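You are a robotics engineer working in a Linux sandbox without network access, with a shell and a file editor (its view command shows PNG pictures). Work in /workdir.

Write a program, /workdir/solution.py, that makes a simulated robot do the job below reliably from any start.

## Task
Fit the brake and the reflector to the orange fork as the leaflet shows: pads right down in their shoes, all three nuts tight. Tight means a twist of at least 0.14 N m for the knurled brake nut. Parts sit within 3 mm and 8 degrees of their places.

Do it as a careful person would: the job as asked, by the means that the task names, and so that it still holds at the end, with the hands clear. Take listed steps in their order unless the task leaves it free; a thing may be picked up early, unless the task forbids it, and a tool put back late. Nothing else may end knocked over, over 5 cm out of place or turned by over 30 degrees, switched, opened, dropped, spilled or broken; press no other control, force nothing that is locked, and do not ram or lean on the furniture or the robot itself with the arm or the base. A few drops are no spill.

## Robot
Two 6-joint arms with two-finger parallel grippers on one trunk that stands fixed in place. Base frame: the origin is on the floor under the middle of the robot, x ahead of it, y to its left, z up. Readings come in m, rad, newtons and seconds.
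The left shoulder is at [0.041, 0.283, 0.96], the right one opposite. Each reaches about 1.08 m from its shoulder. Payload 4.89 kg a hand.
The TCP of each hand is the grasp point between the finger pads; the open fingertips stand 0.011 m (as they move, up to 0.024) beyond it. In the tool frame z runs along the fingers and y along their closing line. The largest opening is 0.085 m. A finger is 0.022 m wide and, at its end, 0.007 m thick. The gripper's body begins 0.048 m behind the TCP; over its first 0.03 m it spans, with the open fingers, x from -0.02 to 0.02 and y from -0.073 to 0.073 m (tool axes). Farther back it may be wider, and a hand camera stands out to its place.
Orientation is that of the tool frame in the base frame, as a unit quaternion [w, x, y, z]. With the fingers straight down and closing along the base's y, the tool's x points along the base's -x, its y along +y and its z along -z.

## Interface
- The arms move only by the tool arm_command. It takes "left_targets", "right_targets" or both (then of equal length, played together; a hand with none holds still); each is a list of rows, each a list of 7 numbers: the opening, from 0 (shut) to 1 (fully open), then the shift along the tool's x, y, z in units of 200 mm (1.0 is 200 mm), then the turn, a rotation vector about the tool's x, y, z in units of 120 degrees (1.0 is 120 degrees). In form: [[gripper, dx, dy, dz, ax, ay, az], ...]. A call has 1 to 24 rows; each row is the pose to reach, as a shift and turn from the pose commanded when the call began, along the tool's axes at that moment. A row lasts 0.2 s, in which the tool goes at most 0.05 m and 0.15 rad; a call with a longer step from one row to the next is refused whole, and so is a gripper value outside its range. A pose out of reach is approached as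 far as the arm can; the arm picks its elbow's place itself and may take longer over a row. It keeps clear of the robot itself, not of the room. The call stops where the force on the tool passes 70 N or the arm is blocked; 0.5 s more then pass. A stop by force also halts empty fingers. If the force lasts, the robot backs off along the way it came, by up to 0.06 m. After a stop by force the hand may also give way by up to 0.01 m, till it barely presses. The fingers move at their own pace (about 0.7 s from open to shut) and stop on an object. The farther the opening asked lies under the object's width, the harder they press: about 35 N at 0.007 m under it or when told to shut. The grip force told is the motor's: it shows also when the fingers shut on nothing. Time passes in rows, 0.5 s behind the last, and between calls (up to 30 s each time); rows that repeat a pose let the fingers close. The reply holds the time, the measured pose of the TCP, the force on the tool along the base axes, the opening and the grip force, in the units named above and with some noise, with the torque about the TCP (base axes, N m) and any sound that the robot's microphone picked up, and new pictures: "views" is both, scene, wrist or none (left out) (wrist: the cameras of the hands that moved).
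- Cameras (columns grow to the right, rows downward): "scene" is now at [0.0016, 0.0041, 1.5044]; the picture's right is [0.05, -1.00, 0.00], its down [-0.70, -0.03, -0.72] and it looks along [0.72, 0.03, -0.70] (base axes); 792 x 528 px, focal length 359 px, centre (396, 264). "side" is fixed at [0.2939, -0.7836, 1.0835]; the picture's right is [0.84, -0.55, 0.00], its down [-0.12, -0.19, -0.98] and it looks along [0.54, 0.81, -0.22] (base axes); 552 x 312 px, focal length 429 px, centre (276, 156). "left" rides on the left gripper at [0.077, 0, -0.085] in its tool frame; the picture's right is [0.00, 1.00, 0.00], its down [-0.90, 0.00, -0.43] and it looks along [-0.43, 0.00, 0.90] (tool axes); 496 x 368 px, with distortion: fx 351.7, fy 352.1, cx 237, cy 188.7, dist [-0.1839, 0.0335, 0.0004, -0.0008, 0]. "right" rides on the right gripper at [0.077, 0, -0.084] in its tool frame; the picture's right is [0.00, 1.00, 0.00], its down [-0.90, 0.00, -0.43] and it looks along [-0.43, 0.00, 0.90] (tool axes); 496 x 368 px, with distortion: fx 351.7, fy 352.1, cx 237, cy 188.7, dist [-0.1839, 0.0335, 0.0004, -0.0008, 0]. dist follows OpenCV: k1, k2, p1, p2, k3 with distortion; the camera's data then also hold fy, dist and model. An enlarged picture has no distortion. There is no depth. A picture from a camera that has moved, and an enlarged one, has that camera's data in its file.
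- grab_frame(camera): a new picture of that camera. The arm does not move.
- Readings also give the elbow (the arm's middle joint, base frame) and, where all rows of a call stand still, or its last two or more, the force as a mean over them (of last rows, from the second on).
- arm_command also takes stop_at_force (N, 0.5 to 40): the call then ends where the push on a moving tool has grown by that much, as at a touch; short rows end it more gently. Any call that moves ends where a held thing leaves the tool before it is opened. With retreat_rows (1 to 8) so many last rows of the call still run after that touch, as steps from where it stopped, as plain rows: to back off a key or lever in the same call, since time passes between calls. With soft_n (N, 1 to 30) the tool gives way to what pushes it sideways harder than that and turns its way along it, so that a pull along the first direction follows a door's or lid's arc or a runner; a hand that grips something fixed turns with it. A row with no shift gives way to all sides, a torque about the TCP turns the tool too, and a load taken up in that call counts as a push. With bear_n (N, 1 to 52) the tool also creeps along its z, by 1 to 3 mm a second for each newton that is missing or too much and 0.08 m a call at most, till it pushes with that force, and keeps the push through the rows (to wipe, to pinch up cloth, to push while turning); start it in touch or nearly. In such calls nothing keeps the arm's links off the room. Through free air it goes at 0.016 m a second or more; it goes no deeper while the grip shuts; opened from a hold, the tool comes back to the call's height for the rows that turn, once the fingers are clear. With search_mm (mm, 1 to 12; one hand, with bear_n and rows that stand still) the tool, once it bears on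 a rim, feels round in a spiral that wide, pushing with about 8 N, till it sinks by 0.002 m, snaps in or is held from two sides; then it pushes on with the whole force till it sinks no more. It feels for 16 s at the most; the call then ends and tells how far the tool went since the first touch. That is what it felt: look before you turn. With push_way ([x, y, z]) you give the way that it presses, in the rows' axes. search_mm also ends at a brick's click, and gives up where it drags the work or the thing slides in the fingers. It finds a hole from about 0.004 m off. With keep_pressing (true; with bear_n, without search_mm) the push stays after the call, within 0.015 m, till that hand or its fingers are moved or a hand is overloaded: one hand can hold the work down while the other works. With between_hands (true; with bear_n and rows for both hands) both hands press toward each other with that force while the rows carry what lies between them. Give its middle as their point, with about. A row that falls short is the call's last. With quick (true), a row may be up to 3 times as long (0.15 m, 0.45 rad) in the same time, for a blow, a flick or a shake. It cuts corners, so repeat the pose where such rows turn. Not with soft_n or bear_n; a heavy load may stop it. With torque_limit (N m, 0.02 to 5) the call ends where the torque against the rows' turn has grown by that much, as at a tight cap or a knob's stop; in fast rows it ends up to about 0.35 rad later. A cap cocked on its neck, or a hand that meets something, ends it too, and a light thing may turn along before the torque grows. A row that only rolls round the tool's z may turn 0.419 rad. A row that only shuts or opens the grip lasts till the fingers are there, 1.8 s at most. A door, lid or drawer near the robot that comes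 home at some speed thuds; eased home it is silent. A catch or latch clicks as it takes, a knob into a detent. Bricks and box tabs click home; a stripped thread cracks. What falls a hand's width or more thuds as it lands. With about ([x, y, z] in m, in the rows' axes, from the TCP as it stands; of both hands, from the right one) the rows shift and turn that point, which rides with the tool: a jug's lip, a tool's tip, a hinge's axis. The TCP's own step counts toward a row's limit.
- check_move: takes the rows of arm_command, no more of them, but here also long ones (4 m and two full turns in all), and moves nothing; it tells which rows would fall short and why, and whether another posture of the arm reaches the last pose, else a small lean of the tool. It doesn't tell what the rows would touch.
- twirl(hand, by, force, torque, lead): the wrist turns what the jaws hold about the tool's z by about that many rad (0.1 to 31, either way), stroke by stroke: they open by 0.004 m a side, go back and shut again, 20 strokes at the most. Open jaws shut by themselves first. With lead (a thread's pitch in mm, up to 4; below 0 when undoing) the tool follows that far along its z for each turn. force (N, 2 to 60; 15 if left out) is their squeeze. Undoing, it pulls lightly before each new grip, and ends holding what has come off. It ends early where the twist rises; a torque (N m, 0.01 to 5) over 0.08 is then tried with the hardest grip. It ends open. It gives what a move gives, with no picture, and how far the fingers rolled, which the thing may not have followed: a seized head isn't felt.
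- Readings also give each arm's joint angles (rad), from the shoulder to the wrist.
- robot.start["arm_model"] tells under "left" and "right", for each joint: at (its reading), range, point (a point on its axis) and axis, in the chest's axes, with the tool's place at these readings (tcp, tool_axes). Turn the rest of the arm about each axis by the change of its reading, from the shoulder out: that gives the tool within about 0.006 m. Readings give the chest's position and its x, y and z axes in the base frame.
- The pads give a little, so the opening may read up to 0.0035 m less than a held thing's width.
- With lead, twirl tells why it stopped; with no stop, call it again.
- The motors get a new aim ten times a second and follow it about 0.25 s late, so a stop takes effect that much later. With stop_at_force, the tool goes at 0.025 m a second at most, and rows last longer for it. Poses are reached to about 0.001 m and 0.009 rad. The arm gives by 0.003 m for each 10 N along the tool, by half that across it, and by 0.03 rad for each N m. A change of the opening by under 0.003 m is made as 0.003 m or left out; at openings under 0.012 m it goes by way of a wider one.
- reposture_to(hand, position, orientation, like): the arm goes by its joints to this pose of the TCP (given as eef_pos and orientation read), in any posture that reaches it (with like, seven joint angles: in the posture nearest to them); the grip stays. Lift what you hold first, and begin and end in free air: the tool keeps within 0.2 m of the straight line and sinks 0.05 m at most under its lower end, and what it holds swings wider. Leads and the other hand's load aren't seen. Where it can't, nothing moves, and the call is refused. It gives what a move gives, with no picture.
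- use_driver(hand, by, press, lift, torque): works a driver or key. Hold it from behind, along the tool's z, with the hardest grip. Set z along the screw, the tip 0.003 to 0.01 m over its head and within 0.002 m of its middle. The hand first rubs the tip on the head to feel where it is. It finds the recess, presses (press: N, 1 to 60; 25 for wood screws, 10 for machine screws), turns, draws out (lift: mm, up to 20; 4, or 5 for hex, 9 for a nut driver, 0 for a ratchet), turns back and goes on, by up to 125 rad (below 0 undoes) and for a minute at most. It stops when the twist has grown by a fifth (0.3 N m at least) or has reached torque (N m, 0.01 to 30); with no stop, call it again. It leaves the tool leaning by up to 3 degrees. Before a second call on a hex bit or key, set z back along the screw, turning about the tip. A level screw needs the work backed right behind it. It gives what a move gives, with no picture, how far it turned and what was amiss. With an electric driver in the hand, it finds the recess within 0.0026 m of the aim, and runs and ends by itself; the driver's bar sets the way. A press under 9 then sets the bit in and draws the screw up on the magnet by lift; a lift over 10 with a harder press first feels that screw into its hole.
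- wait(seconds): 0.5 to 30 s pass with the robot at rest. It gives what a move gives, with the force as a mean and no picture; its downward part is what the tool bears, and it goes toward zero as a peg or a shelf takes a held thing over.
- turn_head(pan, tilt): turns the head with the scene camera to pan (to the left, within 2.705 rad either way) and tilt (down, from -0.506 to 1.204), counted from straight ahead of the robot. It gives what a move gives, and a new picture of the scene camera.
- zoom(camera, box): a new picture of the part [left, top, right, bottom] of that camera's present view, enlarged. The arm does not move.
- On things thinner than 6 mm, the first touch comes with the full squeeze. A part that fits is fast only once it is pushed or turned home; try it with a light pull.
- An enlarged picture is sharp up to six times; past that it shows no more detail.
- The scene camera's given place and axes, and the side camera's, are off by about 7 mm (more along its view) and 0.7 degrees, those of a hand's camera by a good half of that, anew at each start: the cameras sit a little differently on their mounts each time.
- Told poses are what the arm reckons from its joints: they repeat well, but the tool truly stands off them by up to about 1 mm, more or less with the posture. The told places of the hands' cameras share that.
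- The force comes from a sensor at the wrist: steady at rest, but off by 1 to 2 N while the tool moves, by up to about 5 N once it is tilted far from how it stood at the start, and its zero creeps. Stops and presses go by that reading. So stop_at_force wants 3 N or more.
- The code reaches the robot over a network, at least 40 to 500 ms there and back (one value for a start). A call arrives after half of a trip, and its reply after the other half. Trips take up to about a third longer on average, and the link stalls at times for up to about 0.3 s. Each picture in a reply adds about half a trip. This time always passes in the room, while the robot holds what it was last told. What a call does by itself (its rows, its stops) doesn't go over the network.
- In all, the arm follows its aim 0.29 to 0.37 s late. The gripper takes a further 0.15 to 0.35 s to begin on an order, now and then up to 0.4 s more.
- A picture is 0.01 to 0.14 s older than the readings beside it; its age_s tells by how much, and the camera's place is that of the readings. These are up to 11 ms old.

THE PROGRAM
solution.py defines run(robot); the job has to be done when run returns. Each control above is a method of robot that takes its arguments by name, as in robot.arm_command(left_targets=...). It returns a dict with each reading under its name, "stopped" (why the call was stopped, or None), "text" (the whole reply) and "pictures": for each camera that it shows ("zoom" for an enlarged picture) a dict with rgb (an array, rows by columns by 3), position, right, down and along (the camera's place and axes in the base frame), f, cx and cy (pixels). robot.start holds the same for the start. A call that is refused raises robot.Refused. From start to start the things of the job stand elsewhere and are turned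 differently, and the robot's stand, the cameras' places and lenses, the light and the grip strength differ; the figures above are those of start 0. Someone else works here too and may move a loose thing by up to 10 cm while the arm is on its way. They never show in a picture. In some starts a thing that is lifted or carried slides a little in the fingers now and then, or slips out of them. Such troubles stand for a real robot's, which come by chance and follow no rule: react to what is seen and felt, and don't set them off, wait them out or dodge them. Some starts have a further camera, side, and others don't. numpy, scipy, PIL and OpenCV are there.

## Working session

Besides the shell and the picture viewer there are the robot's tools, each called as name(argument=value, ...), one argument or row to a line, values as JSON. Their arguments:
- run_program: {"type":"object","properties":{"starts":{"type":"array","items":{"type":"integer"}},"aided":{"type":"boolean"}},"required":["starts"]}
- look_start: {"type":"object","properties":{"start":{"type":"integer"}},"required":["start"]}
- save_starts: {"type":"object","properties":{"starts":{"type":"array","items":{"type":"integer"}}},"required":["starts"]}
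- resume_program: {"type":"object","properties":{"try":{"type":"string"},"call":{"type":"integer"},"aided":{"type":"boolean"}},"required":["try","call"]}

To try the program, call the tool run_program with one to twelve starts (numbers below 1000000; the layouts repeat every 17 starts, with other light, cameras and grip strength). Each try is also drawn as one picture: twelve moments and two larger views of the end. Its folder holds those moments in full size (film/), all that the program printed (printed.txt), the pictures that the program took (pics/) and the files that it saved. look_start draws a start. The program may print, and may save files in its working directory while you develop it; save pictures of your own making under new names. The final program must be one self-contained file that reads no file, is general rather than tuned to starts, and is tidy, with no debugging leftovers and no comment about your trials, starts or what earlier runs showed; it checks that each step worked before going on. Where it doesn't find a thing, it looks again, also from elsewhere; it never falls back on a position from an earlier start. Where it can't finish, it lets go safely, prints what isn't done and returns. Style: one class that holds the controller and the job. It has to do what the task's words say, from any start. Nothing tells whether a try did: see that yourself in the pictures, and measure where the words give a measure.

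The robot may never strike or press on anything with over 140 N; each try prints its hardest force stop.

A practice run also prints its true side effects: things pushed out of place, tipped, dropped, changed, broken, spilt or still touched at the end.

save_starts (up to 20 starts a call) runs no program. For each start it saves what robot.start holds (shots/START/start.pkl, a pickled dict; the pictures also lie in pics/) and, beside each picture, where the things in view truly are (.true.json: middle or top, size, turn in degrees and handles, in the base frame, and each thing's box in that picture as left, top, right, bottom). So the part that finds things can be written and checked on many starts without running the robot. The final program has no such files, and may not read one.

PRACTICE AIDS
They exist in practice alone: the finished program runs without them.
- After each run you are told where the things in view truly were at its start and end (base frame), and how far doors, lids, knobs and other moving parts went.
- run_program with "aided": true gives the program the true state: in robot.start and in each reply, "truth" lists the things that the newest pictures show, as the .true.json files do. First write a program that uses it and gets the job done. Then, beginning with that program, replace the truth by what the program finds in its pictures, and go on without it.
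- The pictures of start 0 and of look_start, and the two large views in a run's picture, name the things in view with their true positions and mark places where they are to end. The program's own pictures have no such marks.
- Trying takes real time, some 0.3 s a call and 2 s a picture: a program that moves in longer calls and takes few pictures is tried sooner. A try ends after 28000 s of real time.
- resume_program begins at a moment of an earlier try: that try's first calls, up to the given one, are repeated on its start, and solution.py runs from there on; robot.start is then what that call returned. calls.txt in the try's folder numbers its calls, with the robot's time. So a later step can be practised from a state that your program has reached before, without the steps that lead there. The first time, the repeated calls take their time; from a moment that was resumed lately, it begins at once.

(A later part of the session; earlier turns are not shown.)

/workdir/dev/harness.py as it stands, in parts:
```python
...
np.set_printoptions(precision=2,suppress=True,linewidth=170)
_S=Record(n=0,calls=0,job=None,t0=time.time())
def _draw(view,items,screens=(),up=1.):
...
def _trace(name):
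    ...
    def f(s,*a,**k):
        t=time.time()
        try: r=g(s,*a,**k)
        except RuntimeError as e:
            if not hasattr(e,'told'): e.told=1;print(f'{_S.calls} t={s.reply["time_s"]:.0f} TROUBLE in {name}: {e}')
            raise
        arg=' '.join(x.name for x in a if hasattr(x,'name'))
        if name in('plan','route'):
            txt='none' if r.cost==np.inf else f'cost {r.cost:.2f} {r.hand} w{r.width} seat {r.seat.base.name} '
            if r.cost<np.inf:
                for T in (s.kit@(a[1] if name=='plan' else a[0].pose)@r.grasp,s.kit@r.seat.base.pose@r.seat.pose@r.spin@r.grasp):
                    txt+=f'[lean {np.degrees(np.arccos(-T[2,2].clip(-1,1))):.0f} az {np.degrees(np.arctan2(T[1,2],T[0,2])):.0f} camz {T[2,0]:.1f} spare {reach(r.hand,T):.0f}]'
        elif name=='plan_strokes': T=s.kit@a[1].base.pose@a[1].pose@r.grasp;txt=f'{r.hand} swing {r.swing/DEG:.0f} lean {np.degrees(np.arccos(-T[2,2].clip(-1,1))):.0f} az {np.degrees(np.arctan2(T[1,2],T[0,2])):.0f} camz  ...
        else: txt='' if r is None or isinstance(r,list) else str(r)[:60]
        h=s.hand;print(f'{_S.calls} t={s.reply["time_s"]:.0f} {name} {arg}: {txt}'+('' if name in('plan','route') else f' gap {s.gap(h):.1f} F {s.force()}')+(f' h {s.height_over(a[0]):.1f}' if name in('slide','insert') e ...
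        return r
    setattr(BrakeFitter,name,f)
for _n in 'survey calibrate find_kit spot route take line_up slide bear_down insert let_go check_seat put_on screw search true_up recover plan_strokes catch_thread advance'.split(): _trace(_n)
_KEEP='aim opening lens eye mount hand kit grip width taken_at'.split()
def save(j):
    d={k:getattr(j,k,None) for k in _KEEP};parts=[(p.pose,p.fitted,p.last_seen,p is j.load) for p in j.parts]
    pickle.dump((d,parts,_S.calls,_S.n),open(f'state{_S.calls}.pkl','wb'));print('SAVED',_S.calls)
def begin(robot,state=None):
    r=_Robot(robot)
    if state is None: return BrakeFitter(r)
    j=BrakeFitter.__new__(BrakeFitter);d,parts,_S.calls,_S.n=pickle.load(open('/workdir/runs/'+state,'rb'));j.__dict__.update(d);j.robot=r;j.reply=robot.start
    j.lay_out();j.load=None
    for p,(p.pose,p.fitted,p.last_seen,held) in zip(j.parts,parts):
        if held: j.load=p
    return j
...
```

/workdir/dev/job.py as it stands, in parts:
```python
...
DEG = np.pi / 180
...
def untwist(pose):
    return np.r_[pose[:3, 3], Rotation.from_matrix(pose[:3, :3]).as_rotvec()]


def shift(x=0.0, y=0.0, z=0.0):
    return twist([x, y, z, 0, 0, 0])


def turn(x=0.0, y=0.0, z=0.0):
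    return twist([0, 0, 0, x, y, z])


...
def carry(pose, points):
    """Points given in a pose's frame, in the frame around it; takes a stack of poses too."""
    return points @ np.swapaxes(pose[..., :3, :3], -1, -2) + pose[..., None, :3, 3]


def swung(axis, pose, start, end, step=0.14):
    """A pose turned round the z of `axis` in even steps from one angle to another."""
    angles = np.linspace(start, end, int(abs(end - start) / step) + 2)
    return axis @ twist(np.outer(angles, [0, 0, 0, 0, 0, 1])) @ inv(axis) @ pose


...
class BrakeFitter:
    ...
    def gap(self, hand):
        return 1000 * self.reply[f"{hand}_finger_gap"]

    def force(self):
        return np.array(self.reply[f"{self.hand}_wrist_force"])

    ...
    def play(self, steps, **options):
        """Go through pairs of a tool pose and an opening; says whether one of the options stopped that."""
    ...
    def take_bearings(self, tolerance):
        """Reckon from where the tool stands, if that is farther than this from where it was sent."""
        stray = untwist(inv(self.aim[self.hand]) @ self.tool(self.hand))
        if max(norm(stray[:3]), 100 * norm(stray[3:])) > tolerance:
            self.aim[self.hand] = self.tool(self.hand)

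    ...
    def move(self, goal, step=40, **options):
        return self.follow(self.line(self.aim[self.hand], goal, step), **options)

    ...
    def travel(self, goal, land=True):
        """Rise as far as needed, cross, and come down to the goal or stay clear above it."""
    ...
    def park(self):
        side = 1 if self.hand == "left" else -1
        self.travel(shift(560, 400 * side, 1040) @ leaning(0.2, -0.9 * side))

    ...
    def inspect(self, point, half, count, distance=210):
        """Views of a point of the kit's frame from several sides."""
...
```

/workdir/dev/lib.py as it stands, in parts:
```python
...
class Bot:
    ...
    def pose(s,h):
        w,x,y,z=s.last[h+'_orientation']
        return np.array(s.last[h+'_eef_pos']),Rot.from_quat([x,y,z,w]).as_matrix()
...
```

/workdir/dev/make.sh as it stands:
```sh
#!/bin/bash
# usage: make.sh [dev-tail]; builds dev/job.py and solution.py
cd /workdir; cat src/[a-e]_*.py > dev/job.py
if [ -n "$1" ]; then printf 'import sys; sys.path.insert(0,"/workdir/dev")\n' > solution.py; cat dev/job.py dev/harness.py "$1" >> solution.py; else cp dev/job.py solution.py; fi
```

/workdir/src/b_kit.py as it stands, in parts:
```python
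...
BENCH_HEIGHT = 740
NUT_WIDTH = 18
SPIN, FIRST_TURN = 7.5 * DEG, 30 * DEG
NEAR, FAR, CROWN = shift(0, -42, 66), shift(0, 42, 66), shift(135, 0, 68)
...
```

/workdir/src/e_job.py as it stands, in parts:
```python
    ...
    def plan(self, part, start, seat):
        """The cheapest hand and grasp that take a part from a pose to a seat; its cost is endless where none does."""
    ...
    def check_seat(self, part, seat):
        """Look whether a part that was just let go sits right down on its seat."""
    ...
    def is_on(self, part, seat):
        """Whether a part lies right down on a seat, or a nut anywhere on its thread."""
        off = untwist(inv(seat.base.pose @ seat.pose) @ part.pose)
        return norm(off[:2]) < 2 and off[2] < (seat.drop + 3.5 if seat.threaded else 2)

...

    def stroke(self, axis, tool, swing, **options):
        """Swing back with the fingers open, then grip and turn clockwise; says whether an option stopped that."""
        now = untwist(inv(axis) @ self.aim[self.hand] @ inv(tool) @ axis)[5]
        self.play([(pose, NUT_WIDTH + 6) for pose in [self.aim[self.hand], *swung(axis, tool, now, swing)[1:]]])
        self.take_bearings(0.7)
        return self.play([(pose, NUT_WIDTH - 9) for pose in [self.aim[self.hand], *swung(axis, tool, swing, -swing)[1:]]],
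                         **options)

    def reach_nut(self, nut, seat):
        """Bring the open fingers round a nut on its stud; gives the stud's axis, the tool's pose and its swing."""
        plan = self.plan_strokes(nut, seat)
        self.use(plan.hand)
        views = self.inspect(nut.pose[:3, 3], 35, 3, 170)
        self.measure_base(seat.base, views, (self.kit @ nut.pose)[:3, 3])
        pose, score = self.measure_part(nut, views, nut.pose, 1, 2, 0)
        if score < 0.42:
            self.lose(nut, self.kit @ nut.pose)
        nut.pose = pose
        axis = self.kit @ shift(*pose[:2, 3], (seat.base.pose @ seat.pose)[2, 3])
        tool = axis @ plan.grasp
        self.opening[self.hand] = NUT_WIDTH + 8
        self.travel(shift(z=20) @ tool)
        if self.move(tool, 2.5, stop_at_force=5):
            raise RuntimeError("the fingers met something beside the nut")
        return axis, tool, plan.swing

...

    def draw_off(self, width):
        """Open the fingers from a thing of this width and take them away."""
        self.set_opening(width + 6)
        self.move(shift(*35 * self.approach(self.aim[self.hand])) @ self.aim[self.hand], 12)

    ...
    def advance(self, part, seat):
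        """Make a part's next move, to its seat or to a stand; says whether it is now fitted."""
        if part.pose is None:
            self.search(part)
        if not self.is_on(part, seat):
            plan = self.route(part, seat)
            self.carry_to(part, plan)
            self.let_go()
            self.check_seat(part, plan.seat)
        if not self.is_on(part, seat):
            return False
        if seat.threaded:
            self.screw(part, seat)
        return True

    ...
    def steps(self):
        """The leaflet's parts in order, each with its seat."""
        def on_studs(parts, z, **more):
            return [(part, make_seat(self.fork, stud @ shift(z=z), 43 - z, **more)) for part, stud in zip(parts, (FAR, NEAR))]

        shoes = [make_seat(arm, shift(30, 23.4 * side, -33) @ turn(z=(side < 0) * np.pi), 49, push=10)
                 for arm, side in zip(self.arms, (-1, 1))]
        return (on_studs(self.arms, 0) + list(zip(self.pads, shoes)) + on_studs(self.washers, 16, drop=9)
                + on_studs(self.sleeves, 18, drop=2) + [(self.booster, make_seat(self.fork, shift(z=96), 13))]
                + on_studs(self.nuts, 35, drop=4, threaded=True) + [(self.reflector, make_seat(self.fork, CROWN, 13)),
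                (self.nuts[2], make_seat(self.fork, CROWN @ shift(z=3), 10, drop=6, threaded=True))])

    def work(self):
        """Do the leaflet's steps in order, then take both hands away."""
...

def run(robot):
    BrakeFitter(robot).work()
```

```bash
cd /workdir
python3 - <<'E'
p='src/e_job.py';s=open(p).read()
def cut(a,b,new):
    global s
    i=s.index(a);j=s.index(b,i) if b else len(s);s=s[:i]+new+s[j:]
cut('    def stroke(self','    def reach_nut(','''    def swing(self, turning, end, opening, **options):
        """Set the opening, then swing the hand round a nut's axis to this angle from mid stroke."""
        tool, aim = turning.axis @ turning.grasp, self.aim[self.hand]
        start = untwist(inv(turning.axis) @ aim @ inv(turning.grasp))[5]
        poses = [aim] * int(opening != self.opening[self.hand]) + list(swung(turning.axis, tool, start, end)[1:])
        self.play([(pose, opening) for pose in poses], **options)

    def stroke(self, turning):
        """Go back open, grip and turn clockwise; a side pull from the nut shows where its axis truly is."""
        self.swing(turning, turning.swing, NUT_WIDTH + 6)
        self.take_bearings(0.7)
        idle = self.force()
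        self.swing(turning, -turning.swing, NUT_WIDTH - 9, torque_limit=0.35)
        turning.axis = shift(*(0.04 * (self.force() - idle)[:2]).clip(-0.3, 0.3)) @ turning.axis

    def twist_held(self, turning):
        """The most twist that the nut takes as the fingers turn on it, less the sensor's own reading."""
        angles, twists = np.linspace(20, -20, 13) * DEG, []
        for opening in (NUT_WIDTH + 6, NUT_WIDTH - 9):
            self.swing(turning, angles[0], NUT_WIDTH + 6)
            for angle in angles:
                self.swing(turning, angle, opening)
                lever = (self.tool(self.hand) - turning.axis)[:3, 3] / 1000
                twists.append(self.reply[f"{self.hand}_torque"][2] + np.cross(lever, self.force())[2])
        idle, gripping = np.reshape(twists, (2, -1))
        return np.convolve(gripping - np.polyval(np.polyfit(angles, idle, 1), angles), np.ones(3) / 3, "valid").max()

''')
s=s.replace('''gives the stud's axis, the tool's pose and its swing."""''','''gives the plan for turning it."""''')
cut('''        axis = self.kit @ shift(*pose[:2, 3]''','    def draw_off(','''        plan.axis = self.kit @ shift(*pose[:2, 3], (seat.base.pose @ seat.pose)[2, 3])
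        self.opening[self.hand] = NUT_WIDTH + 8
        self.travel(shift(z=20) @ plan.axis @ plan.grasp)
        if self.move(plan.axis @ plan.grasp, 2.5, stop_at_force=5):
            raise RuntimeError("the fingers met something beside the nut")
        return plan

    def screw(self, nut, seat):
        """Run a nut down its thread and tighten it; says whether it is down and holds the twist asked for."""
        turning, held = self.reach_nut(nut, seat), 0
        for turns in ((self.kit @ nut.pose - turning.axis)[2, 3] / PITCH + 0.5, 0.7, 0.7, 0.7):
            if held < TIGHT:
                for _ in range(max(2, round(turns * np.pi / turning.swing))):
                    self.stroke(turning)
                held = self.twist_held(turning)
        self.draw_off(NUT_WIDTH)
        self.check_seat(nut, seat)
        return held >= TIGHT and (nut.pose - seat.base.pose @ seat.pose)[2, 3] < 2.5

''')
s=s.replace('''        if not self.is_on(part, seat):
            return False
        if seat.threaded:
            self.screw(part, seat)
        return True
''','''        return self.is_on(part, seat) and (not seat.threaded or self.screw(part, seat))
''')
s=s.replace("35, drop=4, threaded=True)","35, drop=5, threaded=True)").replace("10, drop=6, threaded=True)","10, drop=5, threaded=True)")
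open(p,'w').write(s)
p='src/b_kit.py';s=open(p).read()
s=s.replace("NUT_WIDTH = 18\n","NUT_WIDTH, PITCH = 18, 1\nTIGHT = 0.17  # N m: the leaflet's 0.14, and a margin for the sensor's noise\n")
open(p,'w').write(s)
p='dev/harness.py';s=open(p).read()
s=s.replace("_S=Record(","import builtins\ndef print(*a):\n    with open('log.txt','a') as f: builtins.print(*a,file=f)\n    if str(a[0]).startswith(('Stopped','RESULT')): builtins.print(*a)\n_S=Record(",1)
s=s.replace("catch_thread advance'","catch_thread twist_held'")
s=s.replace("        h=s.hand;print(","        if name=='put_on': save(s)\n        h=s.hand;print(")
s+='''def verdict(j):
    if 'truth' not in j.robot.start: return
    seen={}
    for x in (20,135):
        j.inspect(np.array([x,0,80]),60,1,260)
        for cam in (j.hand,'scene'):
            r=j.robot.grab_frame(camera=cam)
            for t in r['truth']['things'] if isinstance(r['truth'],dict) else r['truth']: seen[t['name'],tuple(t['centre'])]=t
    jig=[t for t in seen.values() if t['name']=='fork jig']
    K=shift(*1000*np.array(jig[0]['centre'][:2]),739)@turn(z=jig[0]['yaw']*DEG)@shift(-2.5) if jig else j.kit
    for t in sorted(seen.values(),key=lambda t:t['name']):
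        print('TRUE',t['name'],np.round(carry(inv(K),1000*np.array([t['centre']]))[0]),(t['yaw']-(jig[0]['yaw'] if jig else -90)+180)%360-180,t.get('tilt'))
    j.park()
'''
open(p,'w').write(s)
open('dev/full.py','w').write('''def run(robot):
    j=begin(robot)
    try: j.work()
    except Exception: print('Stopped CRASH',traceback.format_exc()[-600:])
    print('RESULT',sum(p.fitted for p in j.parts),round(time.time()-_S.t0),round(time.process_time()))
    if j.load is None: verdict(j)
''')
E
dev/make.sh dev/full.py; python3 -c "import solution"
```

```text
(no output)
```

run_program(
  starts=[0,1,2,3,4,5,6,7,10,11,12,16],
  aided=true,
)

```text
start 0: the program ran to its end; ended at 1828 s after 847 calls; force stops 0; side effects: none; picture: runs/024_start0/film.png
truly, at the start (base frame, m): cradle brake arm middle [0.73, 0.344, 0.743], turned 16.0 degrees; clamp brake arm middle [0.689, -0.214, 0.745], turned -92.0 degrees; brake pad middle [0.71, 0.13, 0.769], turned -90.0 degrees; boss washer middle [0.7, 0.03, 0.752], turned -90.0 degrees; booster sleeve middle [0.755, 0.03, 0.757], turned -90.0 degrees; brake pad middle [0.71, 0.085, 0.769], turned -90.0 degrees; boss washer middle [0.7, -0.018, 0.752], turned -90.0 degrees; booster sleeve middle [0.755, -0.018, 0.757], turned -90.0 degrees; brake booster middle [0.885, 0.309, 0.753], turned -90.0 degrees; white reflector middle [0.885, -0.393, 0.754], turned -90.0 degrees; knurled brake nut middle [0.725, -0.085, 0.756], turned -90.0 degrees; knurled brake nut middle [0.725, -0.135, 0.756], turned -90.0 degrees; knurled brake nut middle [0.726, -0.185, 0.756], turned -83.0 degrees
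truly, at the end (base frame, m): cradle brake arm middle [0.846, -0.083, 0.796], turned -90.0 degrees; clamp brake arm middle [0.924, -0.081, 0.797], turned -89.0 degrees; brake pad middle [0.903, -0.066, 0.803], turned 91.0 degrees; boss washer middle [0.926, -0.035, 0.822], turned 166.0 degrees; booster sleeve middle [0.926, -0.035, 0.829], turned 68.0 degrees; brake pad middle [0.866, -0.065, 0.803], turned -91.0 degrees; boss washer middle [0.842, -0.035, 0.822], turned -7.0 degrees; booster sleeve middle [0.842, -0.035, 0.829], turned -71.0 degrees; brake booster middle [0.884, -0.076, 0.838], turned -90.0 degrees; white reflector middle [0.884, -0.197, 0.812], turned -90.0 degrees; knurled brake nut middle [0.926, -0.035, 0.845], turned -66.0 degrees; knurled brake nut middle [0.842, -0.035, 0.845], turned 107.0 degrees; knurled brake nut middle [0.884, -0.169, 0.821], turned 89.0 degrees
Stopped: no grip takes the nut to its place. Not fitted: nut
RESULT 12 3980 123

start 1: the program ran to its end; ended at 706 s after 380 calls; force stops 0; side effects: none; picture: runs/024_start1/film.png
truly, at the start (base frame, m): cradle brake arm middle [0.704, 0.345, 0.743], turned 90.0 degrees; clamp brake arm middle [0.773, -0.31, 0.745], turned 65.0 degrees; brake pad middle [0.71, 0.23, 0.769], turned -90.0 degrees; boss washer middle [0.7, 0.13, 0.752], turned -90.0 degrees; booster sleeve middle [0.755, 0.13, 0.757], turned -90.0 degrees; brake pad middle [0.71, 0.185, 0.769], turned -90.0 degrees; boss washer middle [0.7, 0.082, 0.752], turned -90.0 degrees; booster sleeve middle [0.755, 0.082, 0.757], turned -90.0 degrees; brake booster middle [0.885, 0.409, 0.753], turned -90.0 degrees; white reflector middle [0.885, -0.293, 0.754], turned -90.0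 degrees; knurled brake nut middle [0.725, 0.015, 0.756], turned -90.0 degrees; knurled brake nut middle [0.725, -0.035, 0.756], turned -90.0 degrees; knurled brake nut middle [0.725, -0.085, 0.756], turned -90.0 degrees
truly, at the end (base frame, m): cradle brake arm middle [0.846, 0.017, 0.796], turned -91.0 degrees; clamp brake arm middle [0.924, 0.02, 0.796], turned -89.0 degrees; brake pad middle [0.903, 0.034, 0.802], turned 91.0 degrees; boss washer middle [0.927, 0.064, 0.823], turned 68.0 degrees; booster sleeve middle [0.755, 0.13, 0.757], turned -90.0 degrees; brake pad middle [0.865, 0.034, 0.804], turned -91.0 degrees; boss washer middle [0.843, 0.064, 0.825], turned -119.0 degrees; booster sleeve middle [0.755, 0.082, 0.757], turned -90.0 degrees; brake booster middle [0.885, 0.408, 0.753], turned -90.0 degrees; white reflector middle [0.885, -0.293, 0.754], turned -90.0 degrees; knurled brake nut middle [0.725, 0.015, 0.756], turned -90.0 degrees; knurled brake nut middle [0.725, -0.035, 0.756], turned -90.0 degrees; knurled brake nut middle [0.725, -0.085, 0.756], turned -90.0 degrees
Stopped: no grip takes the washer to its place. Not fitted: washer, sleeve, sleeve, booster, nut, nut, reflector, nut
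RESULT 5 949 93

start 2: the program ran to its end; ended at 1319 s after 687 calls; force stops 0; side effects: none; picture: runs/024_start2/film.png
truly, at the start (base frame, m): cradle brake arm middle [0.792, 0.508, 0.743], turned 44.0 degrees; clamp brake arm middle [0.712, -0.169, 0.742], turned 48.0 degrees; brake pad middle [0.76, 0.28, 0.769], turned -90.0 degrees; boss washer middle [0.75, 0.18, 0.752], turned -90.0 degrees; booster sleeve middle [0.805, 0.18, 0.757], turned -90.0 degrees; brake pad middle [0.76, 0.235, 0.769], turned -90.0 degrees; boss washer middle [0.75, 0.132, 0.752], turned -90.0 degrees; booster sleeve middle [0.805, 0.132, 0.757], turned -90.0 degrees; brake booster middle [0.935, 0.459, 0.753], turned -90.0 degrees; white reflector middle [0.935, -0.243, 0.754], turned -90.0 degrees; knurled brake nut middle [0.775, 0.065, 0.756], turned -90.0 degrees; knurled brake nut middle [0.775, 0.015, 0.756], turned -90.0 degrees; knurled brake nut middle [0.775, -0.035, 0.756], turned -90.0 degrees
truly, at the end (base frame, m): cradle brake arm middle [0.896, 0.067, 0.794], turned -91.0 degrees; clamp brake arm middle [0.975, 0.07, 0.796], turned -88.0 degrees; brake pad middle [0.954, 0.084, 0.802], turned 92.0 degrees; booster sleeve middle [0.977, 0.114, 0.829], turned 10.0 degrees; brake pad middle [0.916, 0.085, 0.802], turned -91.0 degrees; boss washer middle [0.893, 0.114, 0.822], turned -136.0 degrees; booster sleeve middle [0.893, 0.114, 0.829], turned -157.0 degrees; brake booster middle [0.935, 0.074, 0.838], turned -91.0 degrees; white reflector middle [0.935, -0.243, 0.754], turned -90.0 degrees; knurled brake nut middle [0.977, 0.115, 0.851], turned -99.0 degrees; knurled brake nut middle [0.775, 0.015, 0.756], turned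 -90.0 degrees; knurled brake nut middle [0.775, -0.035, 0.756], turned -90.0 degrees
Stopped: no grip takes the nut to its place. Not fitted: nut, nut, reflector, nut
RESULT 9 1855 91

start 3: the program ran to its end; ended at 1018 s after 575 calls; force stops 0; side effects: none; picture: runs/024_start3/film.png
truly, at the start (base frame, m): cradle brake arm middle [0.804, 0.413, 0.743], turned 159.0 degrees; clamp brake arm middle [0.715, -0.052, 0.741], turned -99.0 degrees; brake pad middle [0.76, 0.23, 0.769], turned -90.0 degrees; boss washer middle [0.75, 0.13, 0.752], turned -90.0 degrees; booster sleeve middle [0.805, 0.13, 0.757], turned -90.0 degrees; brake pad middle [0.76, 0.185, 0.769], turned -90.0 degrees; boss washer middle [0.75, 0.082, 0.752], turned -90.0 degrees; booster sleeve middle [0.805, 0.082, 0.757], turned -90.0 degrees; brake booster middle [0.935, 0.409, 0.753], turned -90.0 degrees; white reflector middle [0.935, -0.293, 0.754], turned -90.0 degrees; knurled brake nut middle [0.775, 0.015, 0.756], turned -90.0 degrees; knurled brake nut middle [0.775, -0.035, 0.756], turned -90.0 degrees; knurled brake nut middle [0.775, -0.085, 0.756], turned -90.0 degrees; brake board middle [0.86, 0.065, 0.759], turned -90.0 degrees; fork jig middle [0.935, 0.062, 0.793], turned -90.0 degrees
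truly, at the end (base frame, m): cradle brake arm middle [0.804, 0.413, 0.743], turned 159.0 degrees; clamp brake arm middle [0.715, -0.052, 0.741], turned -99.0 degrees; brake pad middle [0.76, 0.23, 0.769], turned -90.0 degrees; booster sleeve middle [0.805, 0.13, 0.757], turned -90.0 degrees; brake pad middle [0.76, 0.185, 0.769], turned -90.0 degrees; boss washer middle [0.75, 0.082, 0.752], turned -90.0 degrees; booster sleeve middle [0.805, 0.082, 0.757], turned -90.0 degrees; brake booster middle [0.935, 0.409, 0.753], turned -90.0 degrees; white reflector middle [0.935, -0.293, 0.754], turned -90.0 degrees; knurled brake nut middle [0.775, 0.015, 0.756], turned -90.0 degrees; knurled brake nut middle [0.775, -0.035, 0.756], turned -90.0 degrees; knurled brake nut middle [0.775, -0.085, 0.756], turned -90.0 degrees
Stopped: the clamp arm is nowhere to be seen. Not fitted: clamp arm, cradle arm, pad, pad, washer, washer, sleeve, sleeve, booster, nut, nut, reflector, nut
RESULT 0 866 153

start 4: the program ran to its end; ended at 787 s after 387 calls; force stops 0; side effects: br washer1 is still touched; picture: runs/024_start4/film.png
truly, at the start (base frame, m): cradle brake arm middle [0.727, 0.475, 0.741], turned -132.0 degrees; clamp brake arm middle [0.805, -0.233, 0.745], turned 22.0 degrees; brake pad middle [0.76, 0.28, 0.769], turned -90.0 degrees; boss washer middle [0.75, 0.18, 0.752], turned -90.0 degrees; booster sleeve middle [0.805, 0.18, 0.757], turned -90.0 degrees; brake pad middle [0.76, 0.235, 0.769], turned -90.0 degrees; boss washer middle [0.75, 0.132, 0.752], turned -90.0 degrees; booster sleeve middle [0.805, 0.132, 0.757], turned -90.0 degrees; brake booster middle [0.935, 0.459, 0.753], turned -90.0 degrees; white reflector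 middle [0.935, -0.243, 0.754], turned -90.0 degrees; knurled brake nut middle [0.775, 0.065, 0.756], turned -90.0 degrees; knurled brake nut middle [0.775, 0.015, 0.756], turned -90.0 degrees; knurled brake nut middle [0.775, -0.035, 0.756], turned -90.0 degrees; brake board middle [0.86, 0.115, 0.759], turned -90.0 degrees
truly, at the end (base frame, m): cradle brake arm middle [0.897, 0.067, 0.794], turned -90.0 degrees; clamp brake arm middle [0.973, 0.07, 0.796], turned -90.0 degrees; brake pad middle [0.953, 0.085, 0.802], turned 89.0 degrees; boss washer middle [0.977, 0.114, 0.822], turned -151.0 degrees; booster sleeve middle [0.805, 0.18, 0.757], turned -90.0 degrees; brake pad middle [0.917, 0.085, 0.802], turned -90.0 degrees; boss washer middle [0.858, 0.132, 0.859], turned -22.0 degrees; booster sleeve middle [0.805, 0.132, 0.757], turned -90.0 degrees; brake booster middle [0.935, 0.459, 0.753], turned -90.0 degrees; white reflector middle [0.935, -0.243, 0.754], turned -90.0 degrees; knurled brake nut middle [0.775, 0.065, 0.756], turned -90.0 degrees; knurled brake nut middle [0.775, 0.015, 0.756], turned -90.0 degrees; knurled brake nut middle [0.775, -0.035, 0.756], turned -90.0 degrees; fork jig middle [0.935, 0.112, 0.793], turned -90.0 degrees; brake board middle [0.86, 0.115, 0.759], turned -90.0 degrees; leaflet middle [1.194, 0.138, 0.863], turned -94.0 degrees
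Stopped: the washer has slid too far in the fingers. Not fitted: washer, sleeve, sleeve, booster, nut, nut, reflector, nut
RESULT 5 970 66

start 5: the program ran to its end; ended at 786 s after 453 calls; force stops 0; side effects: none; picture: runs/024_start5/film.png
truly, at the start (base frame, m): cradle brake arm middle [0.76, 0.319, 0.743], turned 78.0 degrees; clamp brake arm middle [0.861, -0.406, 0.738], turned 100.0 degrees; brake pad middle [0.76, 0.18, 0.769], turned -90.0 degrees; boss washer middle [0.75, 0.08, 0.752], turned -90.0 degrees; booster sleeve middle [0.805, 0.08, 0.757], turned -90.0 degrees; brake pad middle [0.76, 0.135, 0.769], turned -90.0 degrees; boss washer middle [0.75, 0.032, 0.752], turned -90.0 degrees; booster sleeve middle [0.805, 0.032, 0.757], turned -90.0 degrees; brake booster middle [0.935, 0.359, 0.753], turned -90.0 degrees; white reflector middle [0.935, -0.343, 0.754], turned -90.0 degrees; knurled brake nut middle [0.775, -0.035, 0.756], turned -90.0 degrees; knurled brake nut middle [0.775, -0.085, 0.756], turned -90.0 degrees; knurled brake nut middle [0.775, -0.135, 0.756], turned -90.0 degrees
truly, at the end (base frame, m): cradle brake arm middle [0.896, -0.034, 0.794], turned -90.0 degrees; clamp brake arm middle [0.973, -0.031, 0.796], turned -89.0 degrees; brake pad middle [0.953, -0.017, 0.802], turned 92.0 degrees; boss washer middle [0.975, 0.013, 0.822], turned 0.0 degrees; booster sleeve middle [0.976, 0.014, 0.829], turned -1.0 degrees; brake pad middle [0.915, -0.016, 0.802], turned -90.0 degrees; boss washer middle [0.892, 0.013, 0.822], turned 75.0 degrees; booster sleeve middle [0.892, 0.014, 0.83], turned 62.0 degrees; brake booster middle [0.965, -0.044, 0.835], turned -55.0 degrees; white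 reflector middle [0.935, -0.343, 0.754], turned -90.0 degrees; knurled brake nut middle [0.775, -0.035, 0.756], turned -90.0 degrees; knurled brake nut middle [0.775, -0.085, 0.756], turned -90.0 degrees; knurled brake nut middle [0.775, -0.135, 0.756], turned -90.0 degrees
Stopped: no grip takes the booster to its place. Not fitted: booster, nut, nut, reflector, nut
RESULT 8 946 84

start 6: the program ran to its end; ended at 520 s after 266 calls; force stops 0; side effects: none; picture: runs/024_start6/film.png
truly, at the start (base frame, m): cradle brake arm middle [0.797, 0.383, 0.767], turned -147.0 degrees; clamp brake arm middle [0.81, -0.311, 0.745], turned 36.0 degrees; brake pad middle [0.76, 0.23, 0.769], turned -90.0 degrees; boss washer middle [0.75, 0.13, 0.752], turned -90.0 degrees; booster sleeve middle [0.805, 0.13, 0.757], turned -90.0 degrees; brake pad middle [0.76, 0.185, 0.769], turned -90.0 degrees; boss washer middle [0.75, 0.082, 0.752], turned -90.0 degrees; booster sleeve middle [0.805, 0.082, 0.757], turned -90.0 degrees; brake booster middle [0.935, 0.409, 0.753], turned -90.0 degrees; white reflector middle [0.935, -0.293, 0.754], turned -90.0 degrees; knurled brake nut middle [0.775, 0.015, 0.756], turned -90.0 degrees; knurled brake nut middle [0.775, -0.035, 0.756], turned -90.0 degrees; knurled brake nut middle [0.775, -0.085, 0.756], turned -90.0 degrees
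truly, at the end (base frame, m): cradle brake arm middle [0.897, 0.017, 0.794], turned -90.0 degrees; clamp brake arm middle [0.974, 0.02, 0.796], turned -89.0 degrees; brake pad middle [0.954, 0.034, 0.802], turned 91.0 degrees; boss washer middle [0.769, 0.13, 0.74], turned -96.0 degrees; booster sleeve middle [0.805, 0.13, 0.757], turned -90.0 degrees; brake pad middle [0.785, 0.163, 0.743], turned 12.0 degrees; boss washer middle [0.75, 0.082, 0.752], turned -90.0 degrees; booster sleeve middle [0.805, 0.082, 0.757], turned -90.0 degrees; brake booster middle [0.935, 0.409, 0.753], turned -90.0 degrees; white reflector middle [0.935, -0.293, 0.754], turned -90.0 degrees; knurled brake nut middle [0.775, 0.015, 0.756], turned -90.0 degrees; knurled brake nut middle [0.775, -0.035, 0.756], turned -90.0 degrees; knurled brake nut middle [0.775, -0.085, 0.756], turned -90.0 degrees
Stopped: no grip takes the pad to its place. Not fitted: pad, washer, washer, sleeve, sleeve, booster, nut, nut, reflector, nut
RESULT 3 535 36

start 7: the program ran to its end; ended at 2018 s after 987 calls; force stops 0; side effects: none; picture: runs/024_start7/film.png
truly, at the start (base frame, m): cradle brake arm middle [0.737, 0.343, 0.77], turned 122.0 degrees; clamp brake arm middle [0.761, -0.267, 0.77], turned -13.0 degrees; brake pad middle [0.71, 0.23, 0.769], turned -90.0 degrees; boss washer middle [0.7, 0.13, 0.752], turned -90.0 degrees; booster sleeve middle [0.755, 0.13, 0.757], turned -90.0 degrees; brake pad middle [0.71, 0.185, 0.769], turned -90.0 degrees; boss washer middle [0.7, 0.082, 0.752], turned -90.0 degrees; booster sleeve middle [0.755, 0.082, 0.757], turned -90.0 degrees; brake booster middle [0.885, 0.409, 0.753], turned -90.0 degrees; white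 reflector middle [0.885, -0.293, 0.754], turned -90.0 degrees; knurled brake nut middle [0.725, 0.015, 0.756], turned -90.0 degrees; knurled brake nut middle [0.725, -0.035, 0.756], turned -90.0 degrees; knurled brake nut middle [0.725, -0.085, 0.756], turned -90.0 degrees
truly, at the end (base frame, m): cradle brake arm middle [0.846, 0.016, 0.796], turned -91.0 degrees; clamp brake arm middle [0.924, 0.019, 0.797], turned -89.0 degrees; brake pad middle [0.904, 0.034, 0.803], turned 91.0 degrees; boss washer middle [0.927, 0.064, 0.822], turned 67.0 degrees; booster sleeve middle [0.927, 0.064, 0.829], turned -113.0 degrees; brake pad middle [0.867, 0.034, 0.803], turned -91.0 degrees; boss washer middle [0.843, 0.064, 0.822], turned 59.0 degrees; booster sleeve middle [0.843, 0.064, 0.829], turned -121.0 degrees; brake booster middle [0.884, 0.024, 0.838], turned -90.0 degrees; white reflector middle [0.884, -0.097, 0.812], turned -91.0 degrees; knurled brake nut middle [0.927, 0.064, 0.845], turned -83.0 degrees; knurled brake nut middle [0.843, 0.064, 0.845], turned -106.0 degrees; knurled brake nut middle [0.885, -0.07, 0.815], turned -105.0 degrees
RESULT 13 5155 84

start 10: the program ran to its end; ended at 287 s after 170 calls; force stops 0; side effects: none; picture: runs/024_start10/film.png
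truly, at the start (base frame, m): cradle brake arm middle [0.787, 0.385, 0.743], turned 90.0 degrees; clamp brake arm middle [0.699, -0.204, 0.745], turned -104.0 degrees; brake pad middle [0.71, 0.28, 0.769], turned -90.0 degrees; boss washer middle [0.7, 0.18, 0.752], turned -90.0 degrees; booster sleeve middle [0.755, 0.18, 0.757], turned -90.0 degrees; brake pad middle [0.71, 0.235, 0.769], turned -90.0 degrees; boss washer middle [0.7, 0.132, 0.752], turned -90.0 degrees; booster sleeve middle [0.755, 0.132, 0.757], turned -90.0 degrees; brake booster middle [0.885, 0.459, 0.753], turned -90.0 degrees; white reflector middle [0.885, -0.243, 0.754], turned -90.0 degrees; knurled brake nut middle [0.725, 0.065, 0.756], turned -90.0 degrees; knurled brake nut middle [0.725, 0.015, 0.756], turned -90.0 degrees; knurled brake nut middle [0.725, -0.035, 0.756], turned -90.0 degrees
truly, at the end (base frame, m): cradle brake arm middle [0.787, 0.385, 0.743], turned 90.0 degrees; clamp brake arm middle [0.923, 0.07, 0.796], turned -90.0 degrees; brake pad middle [0.71, 0.28, 0.769], turned -90.0 degrees; boss washer middle [0.7, 0.18, 0.752], turned -90.0 degrees; booster sleeve middle [0.755, 0.18, 0.757], turned -90.0 degrees; brake pad middle [0.71, 0.235, 0.769], turned -90.0 degrees; boss washer middle [0.7, 0.132, 0.752], turned -90.0 degrees; booster sleeve middle [0.755, 0.132, 0.757], turned -90.0 degrees; brake booster middle [0.885, 0.459, 0.753], turned -90.0 degrees; white reflector middle [0.885, -0.243, 0.754], turned -90.0 degrees; knurled brake nut middle [0.725, 0.065, 0.756], turned -90.0 degrees; knurled brake nut middle [0.725, 0.015, 0.756], turned -90.0 degrees; knurled brake nut middle [0.725, -0.035, 0.756], turned -90.0 degrees
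Stopped: no grip takes the cradle arm to its place. Not fitted: cradle arm, pad, pad, washer, washer, sleeve, sleeve, booster, nut, nut, reflector, nut
RESULT 1 328 44

start 11: the program ran to its end; ended at 272 s after 165 calls; force stops 0; side effects: none; picture: runs/024_start11/film.png
truly, at the start (base frame, m): cradle brake arm middle [0.826, 0.404, 0.743], turned 179.0 degrees; clamp brake arm middle [0.745, -0.298, 0.741], turned -128.0 degrees; brake pad middle [0.81, 0.18, 0.769], turned -90.0 degrees; boss washer middle [0.8, 0.08, 0.752], turned -90.0 degrees; booster sleeve middle [0.855, 0.08, 0.757], turned -90.0 degrees; brake pad middle [0.81, 0.135, 0.769], turned -90.0 degrees; booster sleeve middle [0.855, 0.032, 0.757], turned -90.0 degrees; brake booster middle [0.985, 0.359, 0.753], turned -90.0 degrees; white reflector middle [0.985, -0.343, 0.754], turned -90.0 degrees; knurled brake nut middle [0.825, -0.035, 0.756], turned -90.0 degrees; knurled brake nut middle [0.825, -0.085, 0.756], turned -90.0 degrees; knurled brake nut middle [0.825, -0.135, 0.756], turned -90.0 degrees
truly, at the end (base frame, m): cradle brake arm middle [0.826, 0.404, 0.743], turned 179.0 degrees; clamp brake arm middle [1.023, -0.03, 0.796], turned -90.0 degrees; brake pad middle [0.81, 0.18, 0.769], turned -90.0 degrees; boss washer middle [0.8, 0.08, 0.752], turned -90.0 degrees; booster sleeve middle [0.855, 0.08, 0.757], turned -90.0 degrees; brake pad middle [0.81, 0.135, 0.769], turned -90.0 degrees; booster sleeve middle [0.855, 0.032, 0.757], turned -90.0 degrees; brake booster middle [0.985, 0.359, 0.753], turned -90.0 degrees; white reflector middle [0.985, -0.343, 0.754], turned -90.0 degrees; knurled brake nut middle [0.825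, -0.035, 0.756], turned -90.0 degrees; knurled brake nut middle [0.825, -0.085, 0.756], turned -90.0 degrees; knurled brake nut middle [0.825, -0.135, 0.756], turned -90.0 degrees
Stopped: no grip takes the cradle arm to its place. Not fitted: cradle arm, pad, pad, washer, washer, sleeve, sleeve, booster, nut, nut, reflector, nut
RESULT 1 308 46

start 12: the program ran to its end; ended at 739 s after 425 calls; force stops 0; side effects: none; picture: runs/024_start12/film.png
truly, at the start (base frame, m): cradle brake arm middle [0.785, 0.35, 0.764], turned 91.0 degrees; clamp brake arm middle [0.803, -0.301, 0.772], turned -128.0 degrees; brake pad middle [0.76, 0.18, 0.769], turned -90.0 degrees; boss washer middle [0.75, 0.08, 0.752], turned -90.0 degrees; booster sleeve middle [0.805, 0.08, 0.757], turned -90.0 degrees; brake pad middle [0.76, 0.135, 0.769], turned -90.0 degrees; boss washer middle [0.75, 0.032, 0.752], turned -90.0 degrees; booster sleeve middle [0.805, 0.032, 0.757], turned -90.0 degrees; brake booster middle [0.935, 0.359, 0.753], turned -90.0 degrees; white reflector middle [0.935, -0.343, 0.754], turned -90.0 degrees; knurled brake nut middle [0.775, -0.035, 0.756], turned -90.0 degrees; knurled brake nut middle [0.775, -0.085, 0.756], turned -90.0 degrees; knurled brake nut middle [0.775, -0.135, 0.756], turned -90.0 degrees
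truly, at the end (base frame, m): cradle brake arm middle [0.898, -0.033, 0.794], turned -89.0 degrees; clamp brake arm middle [0.974, -0.03, 0.796], turned -89.0 degrees; brake pad middle [0.954, -0.016, 0.802], turned 91.0 degrees; boss washer middle [0.977, 0.015, 0.822], turned 30.0 degrees; booster sleeve middle [0.977, 0.015, 0.829], turned -6.0 degrees; brake pad middle [0.917, -0.014, 0.802], turned -90.0 degrees; boss washer middle [0.893, 0.014, 0.822], turned -140.0 degrees; booster sleeve middle [0.893, 0.015, 0.829], turned 44.0 degrees; brake booster middle [0.934, -0.026, 0.838], turned -91.0 degrees; white reflector middle [0.935, -0.343, 0.754], turned -90.0 degrees; knurled brake nut middle [0.775, -0.036, 0.756], turned -89.0 degrees; knurled brake nut middle [0.775, -0.085, 0.756], turned -90.0 degrees; knurled brake nut middle [0.775, -0.135, 0.756], turned -90.0 degrees
Stopped: no grip takes the nut to its place. Not fitted: nut, nut, reflector, nut
RESULT 9 862 59

start 16: the program ran to its end; ended at 532 s after 244 calls; force stops 0; side effects: none; picture: runs/024_start16/film.png
truly, at the start (base frame, m): cradle brake arm middle [0.755, 0.436, 0.743], turned 68.0 degrees; clamp brake arm middle [0.791, -0.239, 0.742], turned 124.0 degrees; brake pad middle [0.76, 0.33, 0.769], turned -90.0 degrees; boss washer middle [0.75, 0.23, 0.752], turned -90.0 degrees; booster sleeve middle [0.805, 0.23, 0.757], turned -90.0 degrees; brake pad middle [0.76, 0.285, 0.769], turned -90.0 degrees; boss washer middle [0.75, 0.182, 0.752], turned -90.0 degrees; booster sleeve middle [0.805, 0.182, 0.757], turned -90.0 degrees; brake booster middle [0.935, 0.509, 0.753], turned -90.0 degrees; white reflector middle [0.935, -0.193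, 0.754], turned -90.0 degrees; knurled brake nut middle [0.775, 0.115, 0.756], turned -90.0 degrees; knurled brake nut middle [0.775, 0.065, 0.756], turned -90.0 degrees; knurled brake nut middle [0.775, 0.015, 0.756], turned -90.0 degrees
truly, at the end (base frame, m): cradle brake arm middle [0.897, 0.117, 0.794], turned -89.0 degrees; clamp brake arm middle [0.973, 0.12, 0.796], turned -90.0 degrees; brake pad middle [0.762, 0.312, 0.773], turned -103.0 degrees; booster sleeve middle [0.805, 0.23, 0.757], turned -90.0 degrees; brake pad middle [0.76, 0.283, 0.769], turned -91.0 degrees; boss washer middle [0.75, 0.182, 0.752], turned -90.0 degrees; booster sleeve middle [0.805, 0.182, 0.757], turned -90.0 degrees; brake booster middle [0.935, 0.509, 0.753], turned -90.0 degrees; white reflector middle [0.935, -0.193, 0.754], turned -90.0 degrees; knurled brake nut middle [0.775, 0.115, 0.756], turned -90.0 degrees; knurled brake nut middle [0.775, 0.065, 0.756], turned -90.0 degrees; knurled brake nut middle [0.775, 0.015, 0.756], turned -90.0 degrees
Stopped: no grip takes the pad to its place. Not fitted: pad, pad, washer, washer, sleeve, sleeve, booster, nut, nut, reflector, nut
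RESULT 2 513 55
```

```bash
cd /workdir; cat > dev/tr.sh <<'E'
#!/bin/bash
# tr.sh RUN start... : first troubles and steps
r=$1;shift
for s in "$@"; do echo "== $s"; grep -E "TROUBLE|twist_held|SOUND" /workdir/runs/${r}_start$s/log.txt | sed 's/ gap.*//; s/ t=[0-9]* TROUBLE in//; s/no grip takes.*/no grip/; s/ is not where.*/ lost/' | awk '{k=$0; sub(/^[0-9]+ /,"",k); if(k!=l) printf "%s | ", $0; l=k}' | cut -c1-600; echo; done
E
chmod +x dev/tr.sh; dev/tr.sh 024 0 1 2 3 4 5 6 7 10 11 12 16; grep TRUE runs/024_start7/log.txt
```

```text
== 0
521 t=1096 twist_held : 0.18801130460074955 | 652 t=1423 twist_held : 0.1663428869152459 | 686 t=1484 twist_held : 0.18077643760616696 | 748 line_up: the nut lost | 768 route: no grip | 838 put_on: no grip | 

== 1
330 route: no grip | 371 put_on: no grip | 

== 2
319 line_up: the booster can't be made out in the fingers | 339 take: the fingers met something beside the booster | 410 line_up: the booster has slid too far in the fingers | 424 take: the booster lost | 618 line_up: the nut lost | 638 route: no grip | 678 put_on: no grip | 

== 3
110 search: the clamp arm is nowhere to be seen | 566 put_on: the clamp arm is nowhere to be seen | 

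== 4
220 line_up: the washer has slid too far in the fingers | 387 put_on: the washer has slid too far in the fingers | 

== 5
392 line_up: the booster lost | 412 route: no grip | 444 put_on: no grip | 

== 6
193 line_up: the pad has slid too far in the fingers | 225 route: no grip | 257 put_on: no grip | 

== 7
312 line_up: the booster can't be made out in the fingers | 334 take: the booster lost | 447 line_up: the booster has slid too far in the fingers | 468 take: the booster lost | 640 t=1223 twist_held : 0.16059123086044047 | 674 t=1281 twist_held : 0.2091730166874805 | 805 t=1607 twist_held : 0.2163071149400504 | 971 t=1998 twist_held : 0.2088346971904064 | 

== 10
110 route: no grip | 160 put_on: no grip | 

== 11
106 route: no grip | 156 put_on: no grip | 

== 12
376 route: no grip | 416 put_on: no grip | 

== 16
173 line_up: the pad can't be made out in the fingers | 188 take: the pad lost | 203 route: no grip | 235 put_on: no grip | 

TRUE booster sleeve [ 1. 42. 90.] -23.0 0
TRUE booster sleeve [  0. -42.  90.] -31.0 0
TRUE boss washer [ 1. 42. 83.] 157.0 0
TRUE boss washer [  0. -42.  83.] 149.0 0
TRUE brake board [ -1. -75.  20.] 0.0 0
TRUE brake booster [40. -1. 99.] 0.0 0
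TRUE brake pad [30. 19. 64.] -179.0 0
TRUE brake pad [ 30. -18.  64.] -1.0 0
TRUE clamp brake arm [46. 39. 58.] 1.0 0
TRUE cradle brake arm [ 48. -39.  57.] -1.0 0
TRUE fork jig [ 2.  0. 54.] 0.0 0
TRUE knurled brake nut [  1.  42. 106.] 7.0 0
TRUE knurled brake nut [  0. -42. 106.] -16.0 0
TRUE knurled brake nut [134.   0.  76.] -15.0 0
TRUE leaflet [ 46. 259. 124.] 6.0 0
TRUE white reflector [162.  -1.  73.] -1.0 0
```

```bash
cd /workdir && cat > dev/lg.sh <<'E'
#!/bin/bash
# lg.sh RUN start fromcall tocall : log excerpt
awk -v a=$3 -v b=$4 '/^[0-9]+ t=/{c=$1} c>=a && c<=b' /workdir/runs/$1_start$2/log.txt | grep -v "^SAVED" | sed 's/  */ /g; s/ t=[0-9]*//; s/ ([0-9]*s)$//; s/\[ /[/g; s/STOP call \([0-9]*\): stopped in row \([0-9]*\) ([a-z]* hand): the \([a-z]*\).*/STOP \1 r\2 \3/; s/-0\. /0 /g; s/ 0\. / 0 /g' | cut -c1-170
E
chmod +x dev/lg.sh; dev/lg.sh 024 0 730 770; echo; dev/lg.sh 024 2 600 640; echo; dev/lg.sh 024 5 370 412; cat runs/024_start0/calls.txt | sed -n '738,750p'
```

```text
736 line_up : gap 17.3 F [-0.3 0.3 -2.9]
 STOP 737 r9 force
737 slide : True gap 17.3 F [0.1 -0.3 -1.9] h 7.7
743 bear_down : False gap 17.3 F [-2.1 -0.2 5.6]
 fit138 measure_load q=0.78 [-0.1 -0.1 0.4 0 0 0 ]
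744 insert : True gap 17.3 F [-2.1 -0.2 5.6] h 7.4
746 catch_thread : False gap 17.3 F [0.3 -0.4 -5.1]
747 slide : False gap 17.3 F [-0.4 -0.7 -18.8] h 15.0
 STOP 748 r1 held
748 TROUBLE in line_up: the nut is not where it should be
 fit139 find_kit q=0.45 [-8.6 -0.4 0.8 0 0. -0.6]
 fit140 find_kit q=0.53 [0.1 0.4 -1. 0 0 -0.2]
762 find_kit : gap 85.2 F [-0.5 -0.5 -3.3]
762 recover : gap 85.2 F [-0.5 -0.5 -3.3]
 fit141 search q=0.45 [-1.5 1.3 -4.5 -0.1 0 0 ]
 fit142 spot q=0.37 [-1.2 -0.7 -0.6 2.8 -2.1 -0.1]
 fit143 spot q=0.48 [-1.6 0.3 -0.2 -0.8 -2.5 0 ]
 fit144 spot q=0.49 [-2. -0.1 -1. 9.9 -2.3 -0.3]
768 spot nut: True gap 85.2 F [-0.6 -1.2 -4.1]
768 search nut: gap 85.2 F [-0.6 -1.2 -4.1]
768 TROUBLE in route: no grip takes the nut to its place
 fit145 find_kit q=0.46 [-7.3 -0.3 1.3 0 0. 0 ]
 fit146 find_kit q=0.53 [0 0.4 -1.3 0 0. -0.2]

604 take nut: gap 18.0 F [-0.2 -0.5 -2.4]
 fit172 measure_load q=0.81 [0.1 -0.6 0.3 0 -0.2 0 ]
 fit173 measure_base q=0.63 [0 -0.1 0.6 0 0 0 ]
612 line_up : gap 18.0 F [-0.3 0.5 -2.1]
 STOP 613 r7 force
613 slide : True gap 18.0 F [0.7 1. -1.8] h 5.0
 fit174 measure_load q=0.84 [-0.3 0.3 -0.1 0 -0.2 0 ]
614 insert : True gap 18.0 F [0.7 1. -1.8] h 4.9
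616 catch_thread : False gap 18.0 F [5.3 0.7 -10.6]
617 slide : False gap 18.0 F [-1.7 1.6 -24.4] h 10.7
 STOP 618 r1 held
618 TROUBLE in line_up: the nut is not where it should be
 fit175 find_kit q=0.44 [-10.5 1.4 0.3 0 0 0.8]
 fit176 find_kit q=0.52 [0.1 0 -0.2 0 0 0. ]
626 find_kit : gap 85.2 F [-1.2 1.6 -2.3]
626 recover : gap 85.2 F [-1.2 1.6 -2.3]
 fit177 search q=0.18 [-0.3 -0.1 -5.8 0 0.3 0 ]
 fit178 spot q=0.39 [-3.9 -2.8 -1.9 3.7 -3.2 -0.1]
 fit179 spot q=0.30 [0.7 -0.4 5.6 6.7 -2.8 -0.2]
 fit180 spot q=0.23 [3.9 0.6 1.5 -3.4 0.5 0 ]
632 spot nut: False gap 85.2 F [0.4 -0.6 -2.7]
 fit181 search q=0.26 [-6.4 0.1 0.3 -0.3 0.4 0 ]
 fit182 spot q=0.55 [-0.9 -0.1 0.1 -3.8 -1.3 0.1]
 fit183 spot q=0.59 [-2. -1.5 -0.2 0.9 -4.7 -0.2]
 fit184 spot q=0.54 [-1.3 0.1 -0.1 1.2 2.7 0 ]
638 spot nut: True gap 85.2 F [-1. 0.8 -2.9]
638 search nut: gap 85.2 F [-1. 0.8 -2.9]
638 TROUBLE in route: no grip takes the nut to its place
 fit185 find_kit q=0.43 [-11.9 0.8 0.3 0 0 1.3]
 fit186 find_kit q=0.51 [0.1 0.2 -0.3 0 0 0. ]

375 bear_down : False gap 18.9 F [-1.5 1.3 8. ]
 fit087 measure_load q=0.66 [0.5 0.4 -0.8 -0.1 -0.6 0.7]
 fit088 measure_load q=0.71 [0 0.5 -0.7 0 -0.4 1.1]
376 insert : True gap 18.9 F [-1.5 1.3 8. ] h 2.7
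378 let_go : gap 24.8 F [0. 1.7 -0.3]
 fit089 measure_base q=0.58 [0. -0.1 -0.4 0 0 0 ]
 fit090 check_seat q=0.69 [-1.5 -0.2 2.6 0.2 -0.2 -0.9]
382 check_seat booster: gap 70.0 F [-0.3 1.6 0 ]
382 route booster: cost 1.15 right w18.5 seat fork [lean 25 az 59 camz 0.4 spare 69][lean 25 az 60 camz 0.4 spare 67]
 fit091 take q=0.63 [0.2 -0.6 -1.4 -0.4 0.3 0 ]
390 take booster: gap 20.1 F [0.3 2. -0.1]
 STOP 392 r2 held
392 TROUBLE in line_up: the booster is not where it should be
 fit092 find_kit q=0.49 [-9.1 2.7 0.9 0 0 0.7]
 fit093 find_kit q=0.49 [-0.2 0.1 0 0 0 0 ]
400 find_kit : gap 85.2 F [-0.5 1.4 -0.4]
400 recover : gap 85.2 F [-0.5 1.4 -0.4]
 fit094 search q=0.20 [1.6 5.1 -1.3 -0.8 2.2 -1.2]
 fit095 spot q=0.16 [-0.8 -0.3 -3.4 -4.3 1.7 1. ]
 fit096 spot q=0.35 [0.8 -3. 1.1 -3.1 1.7 3.8]
 fit097 spot q=0.17 [3.8 3.9 -0.8 -4.4 4. 3.7]
406 spot booster: False gap 85.2 F [0.1 1.6 -0.7]
 fit098 search q=0.23 [9.6 -0.5 3.7 0.8 0.7 -3.1]
 fit099 spot q=0.38 [3.8 -4.4 2.5 -7.9 0 2.7]
 fit100 spot q=0.37 [0 1.1 -3.4 -4.1 2. -0.4]
 fit101 spot q=0.42 [1.5 -0.5 -1.8 -6.5 0.9 0.4]
412 spot booster: True gap 85.2 F [-0.1 2. -0.6]
412 search booster: gap 85.2 F [-0.1 2. -0.6]
412 TROUBLE in route: no grip takes the booster to its place
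 fit102 find_kit q=0.47 [-9.5 3.2 -0.2 0 0 0.2]
 fit103 find_kit q=0.49 [-0.8 0.3 -0.4 0 0 -0.1]
738 1582.0 s arm_command
739 1583.1 s arm_command
740 1584.2 s arm_command
741 1585.4 s arm_command
742 1586.5 s arm_command
743 1587.7 s arm_command
744 1588.0 s zoom
745 1590.2 s arm_command
746 1592.5 s arm_command
747 1594.1 s arm_command
748 1595.0 s arm_command
749 1596.3 s arm_command
750 1597.9 s arm_command
```

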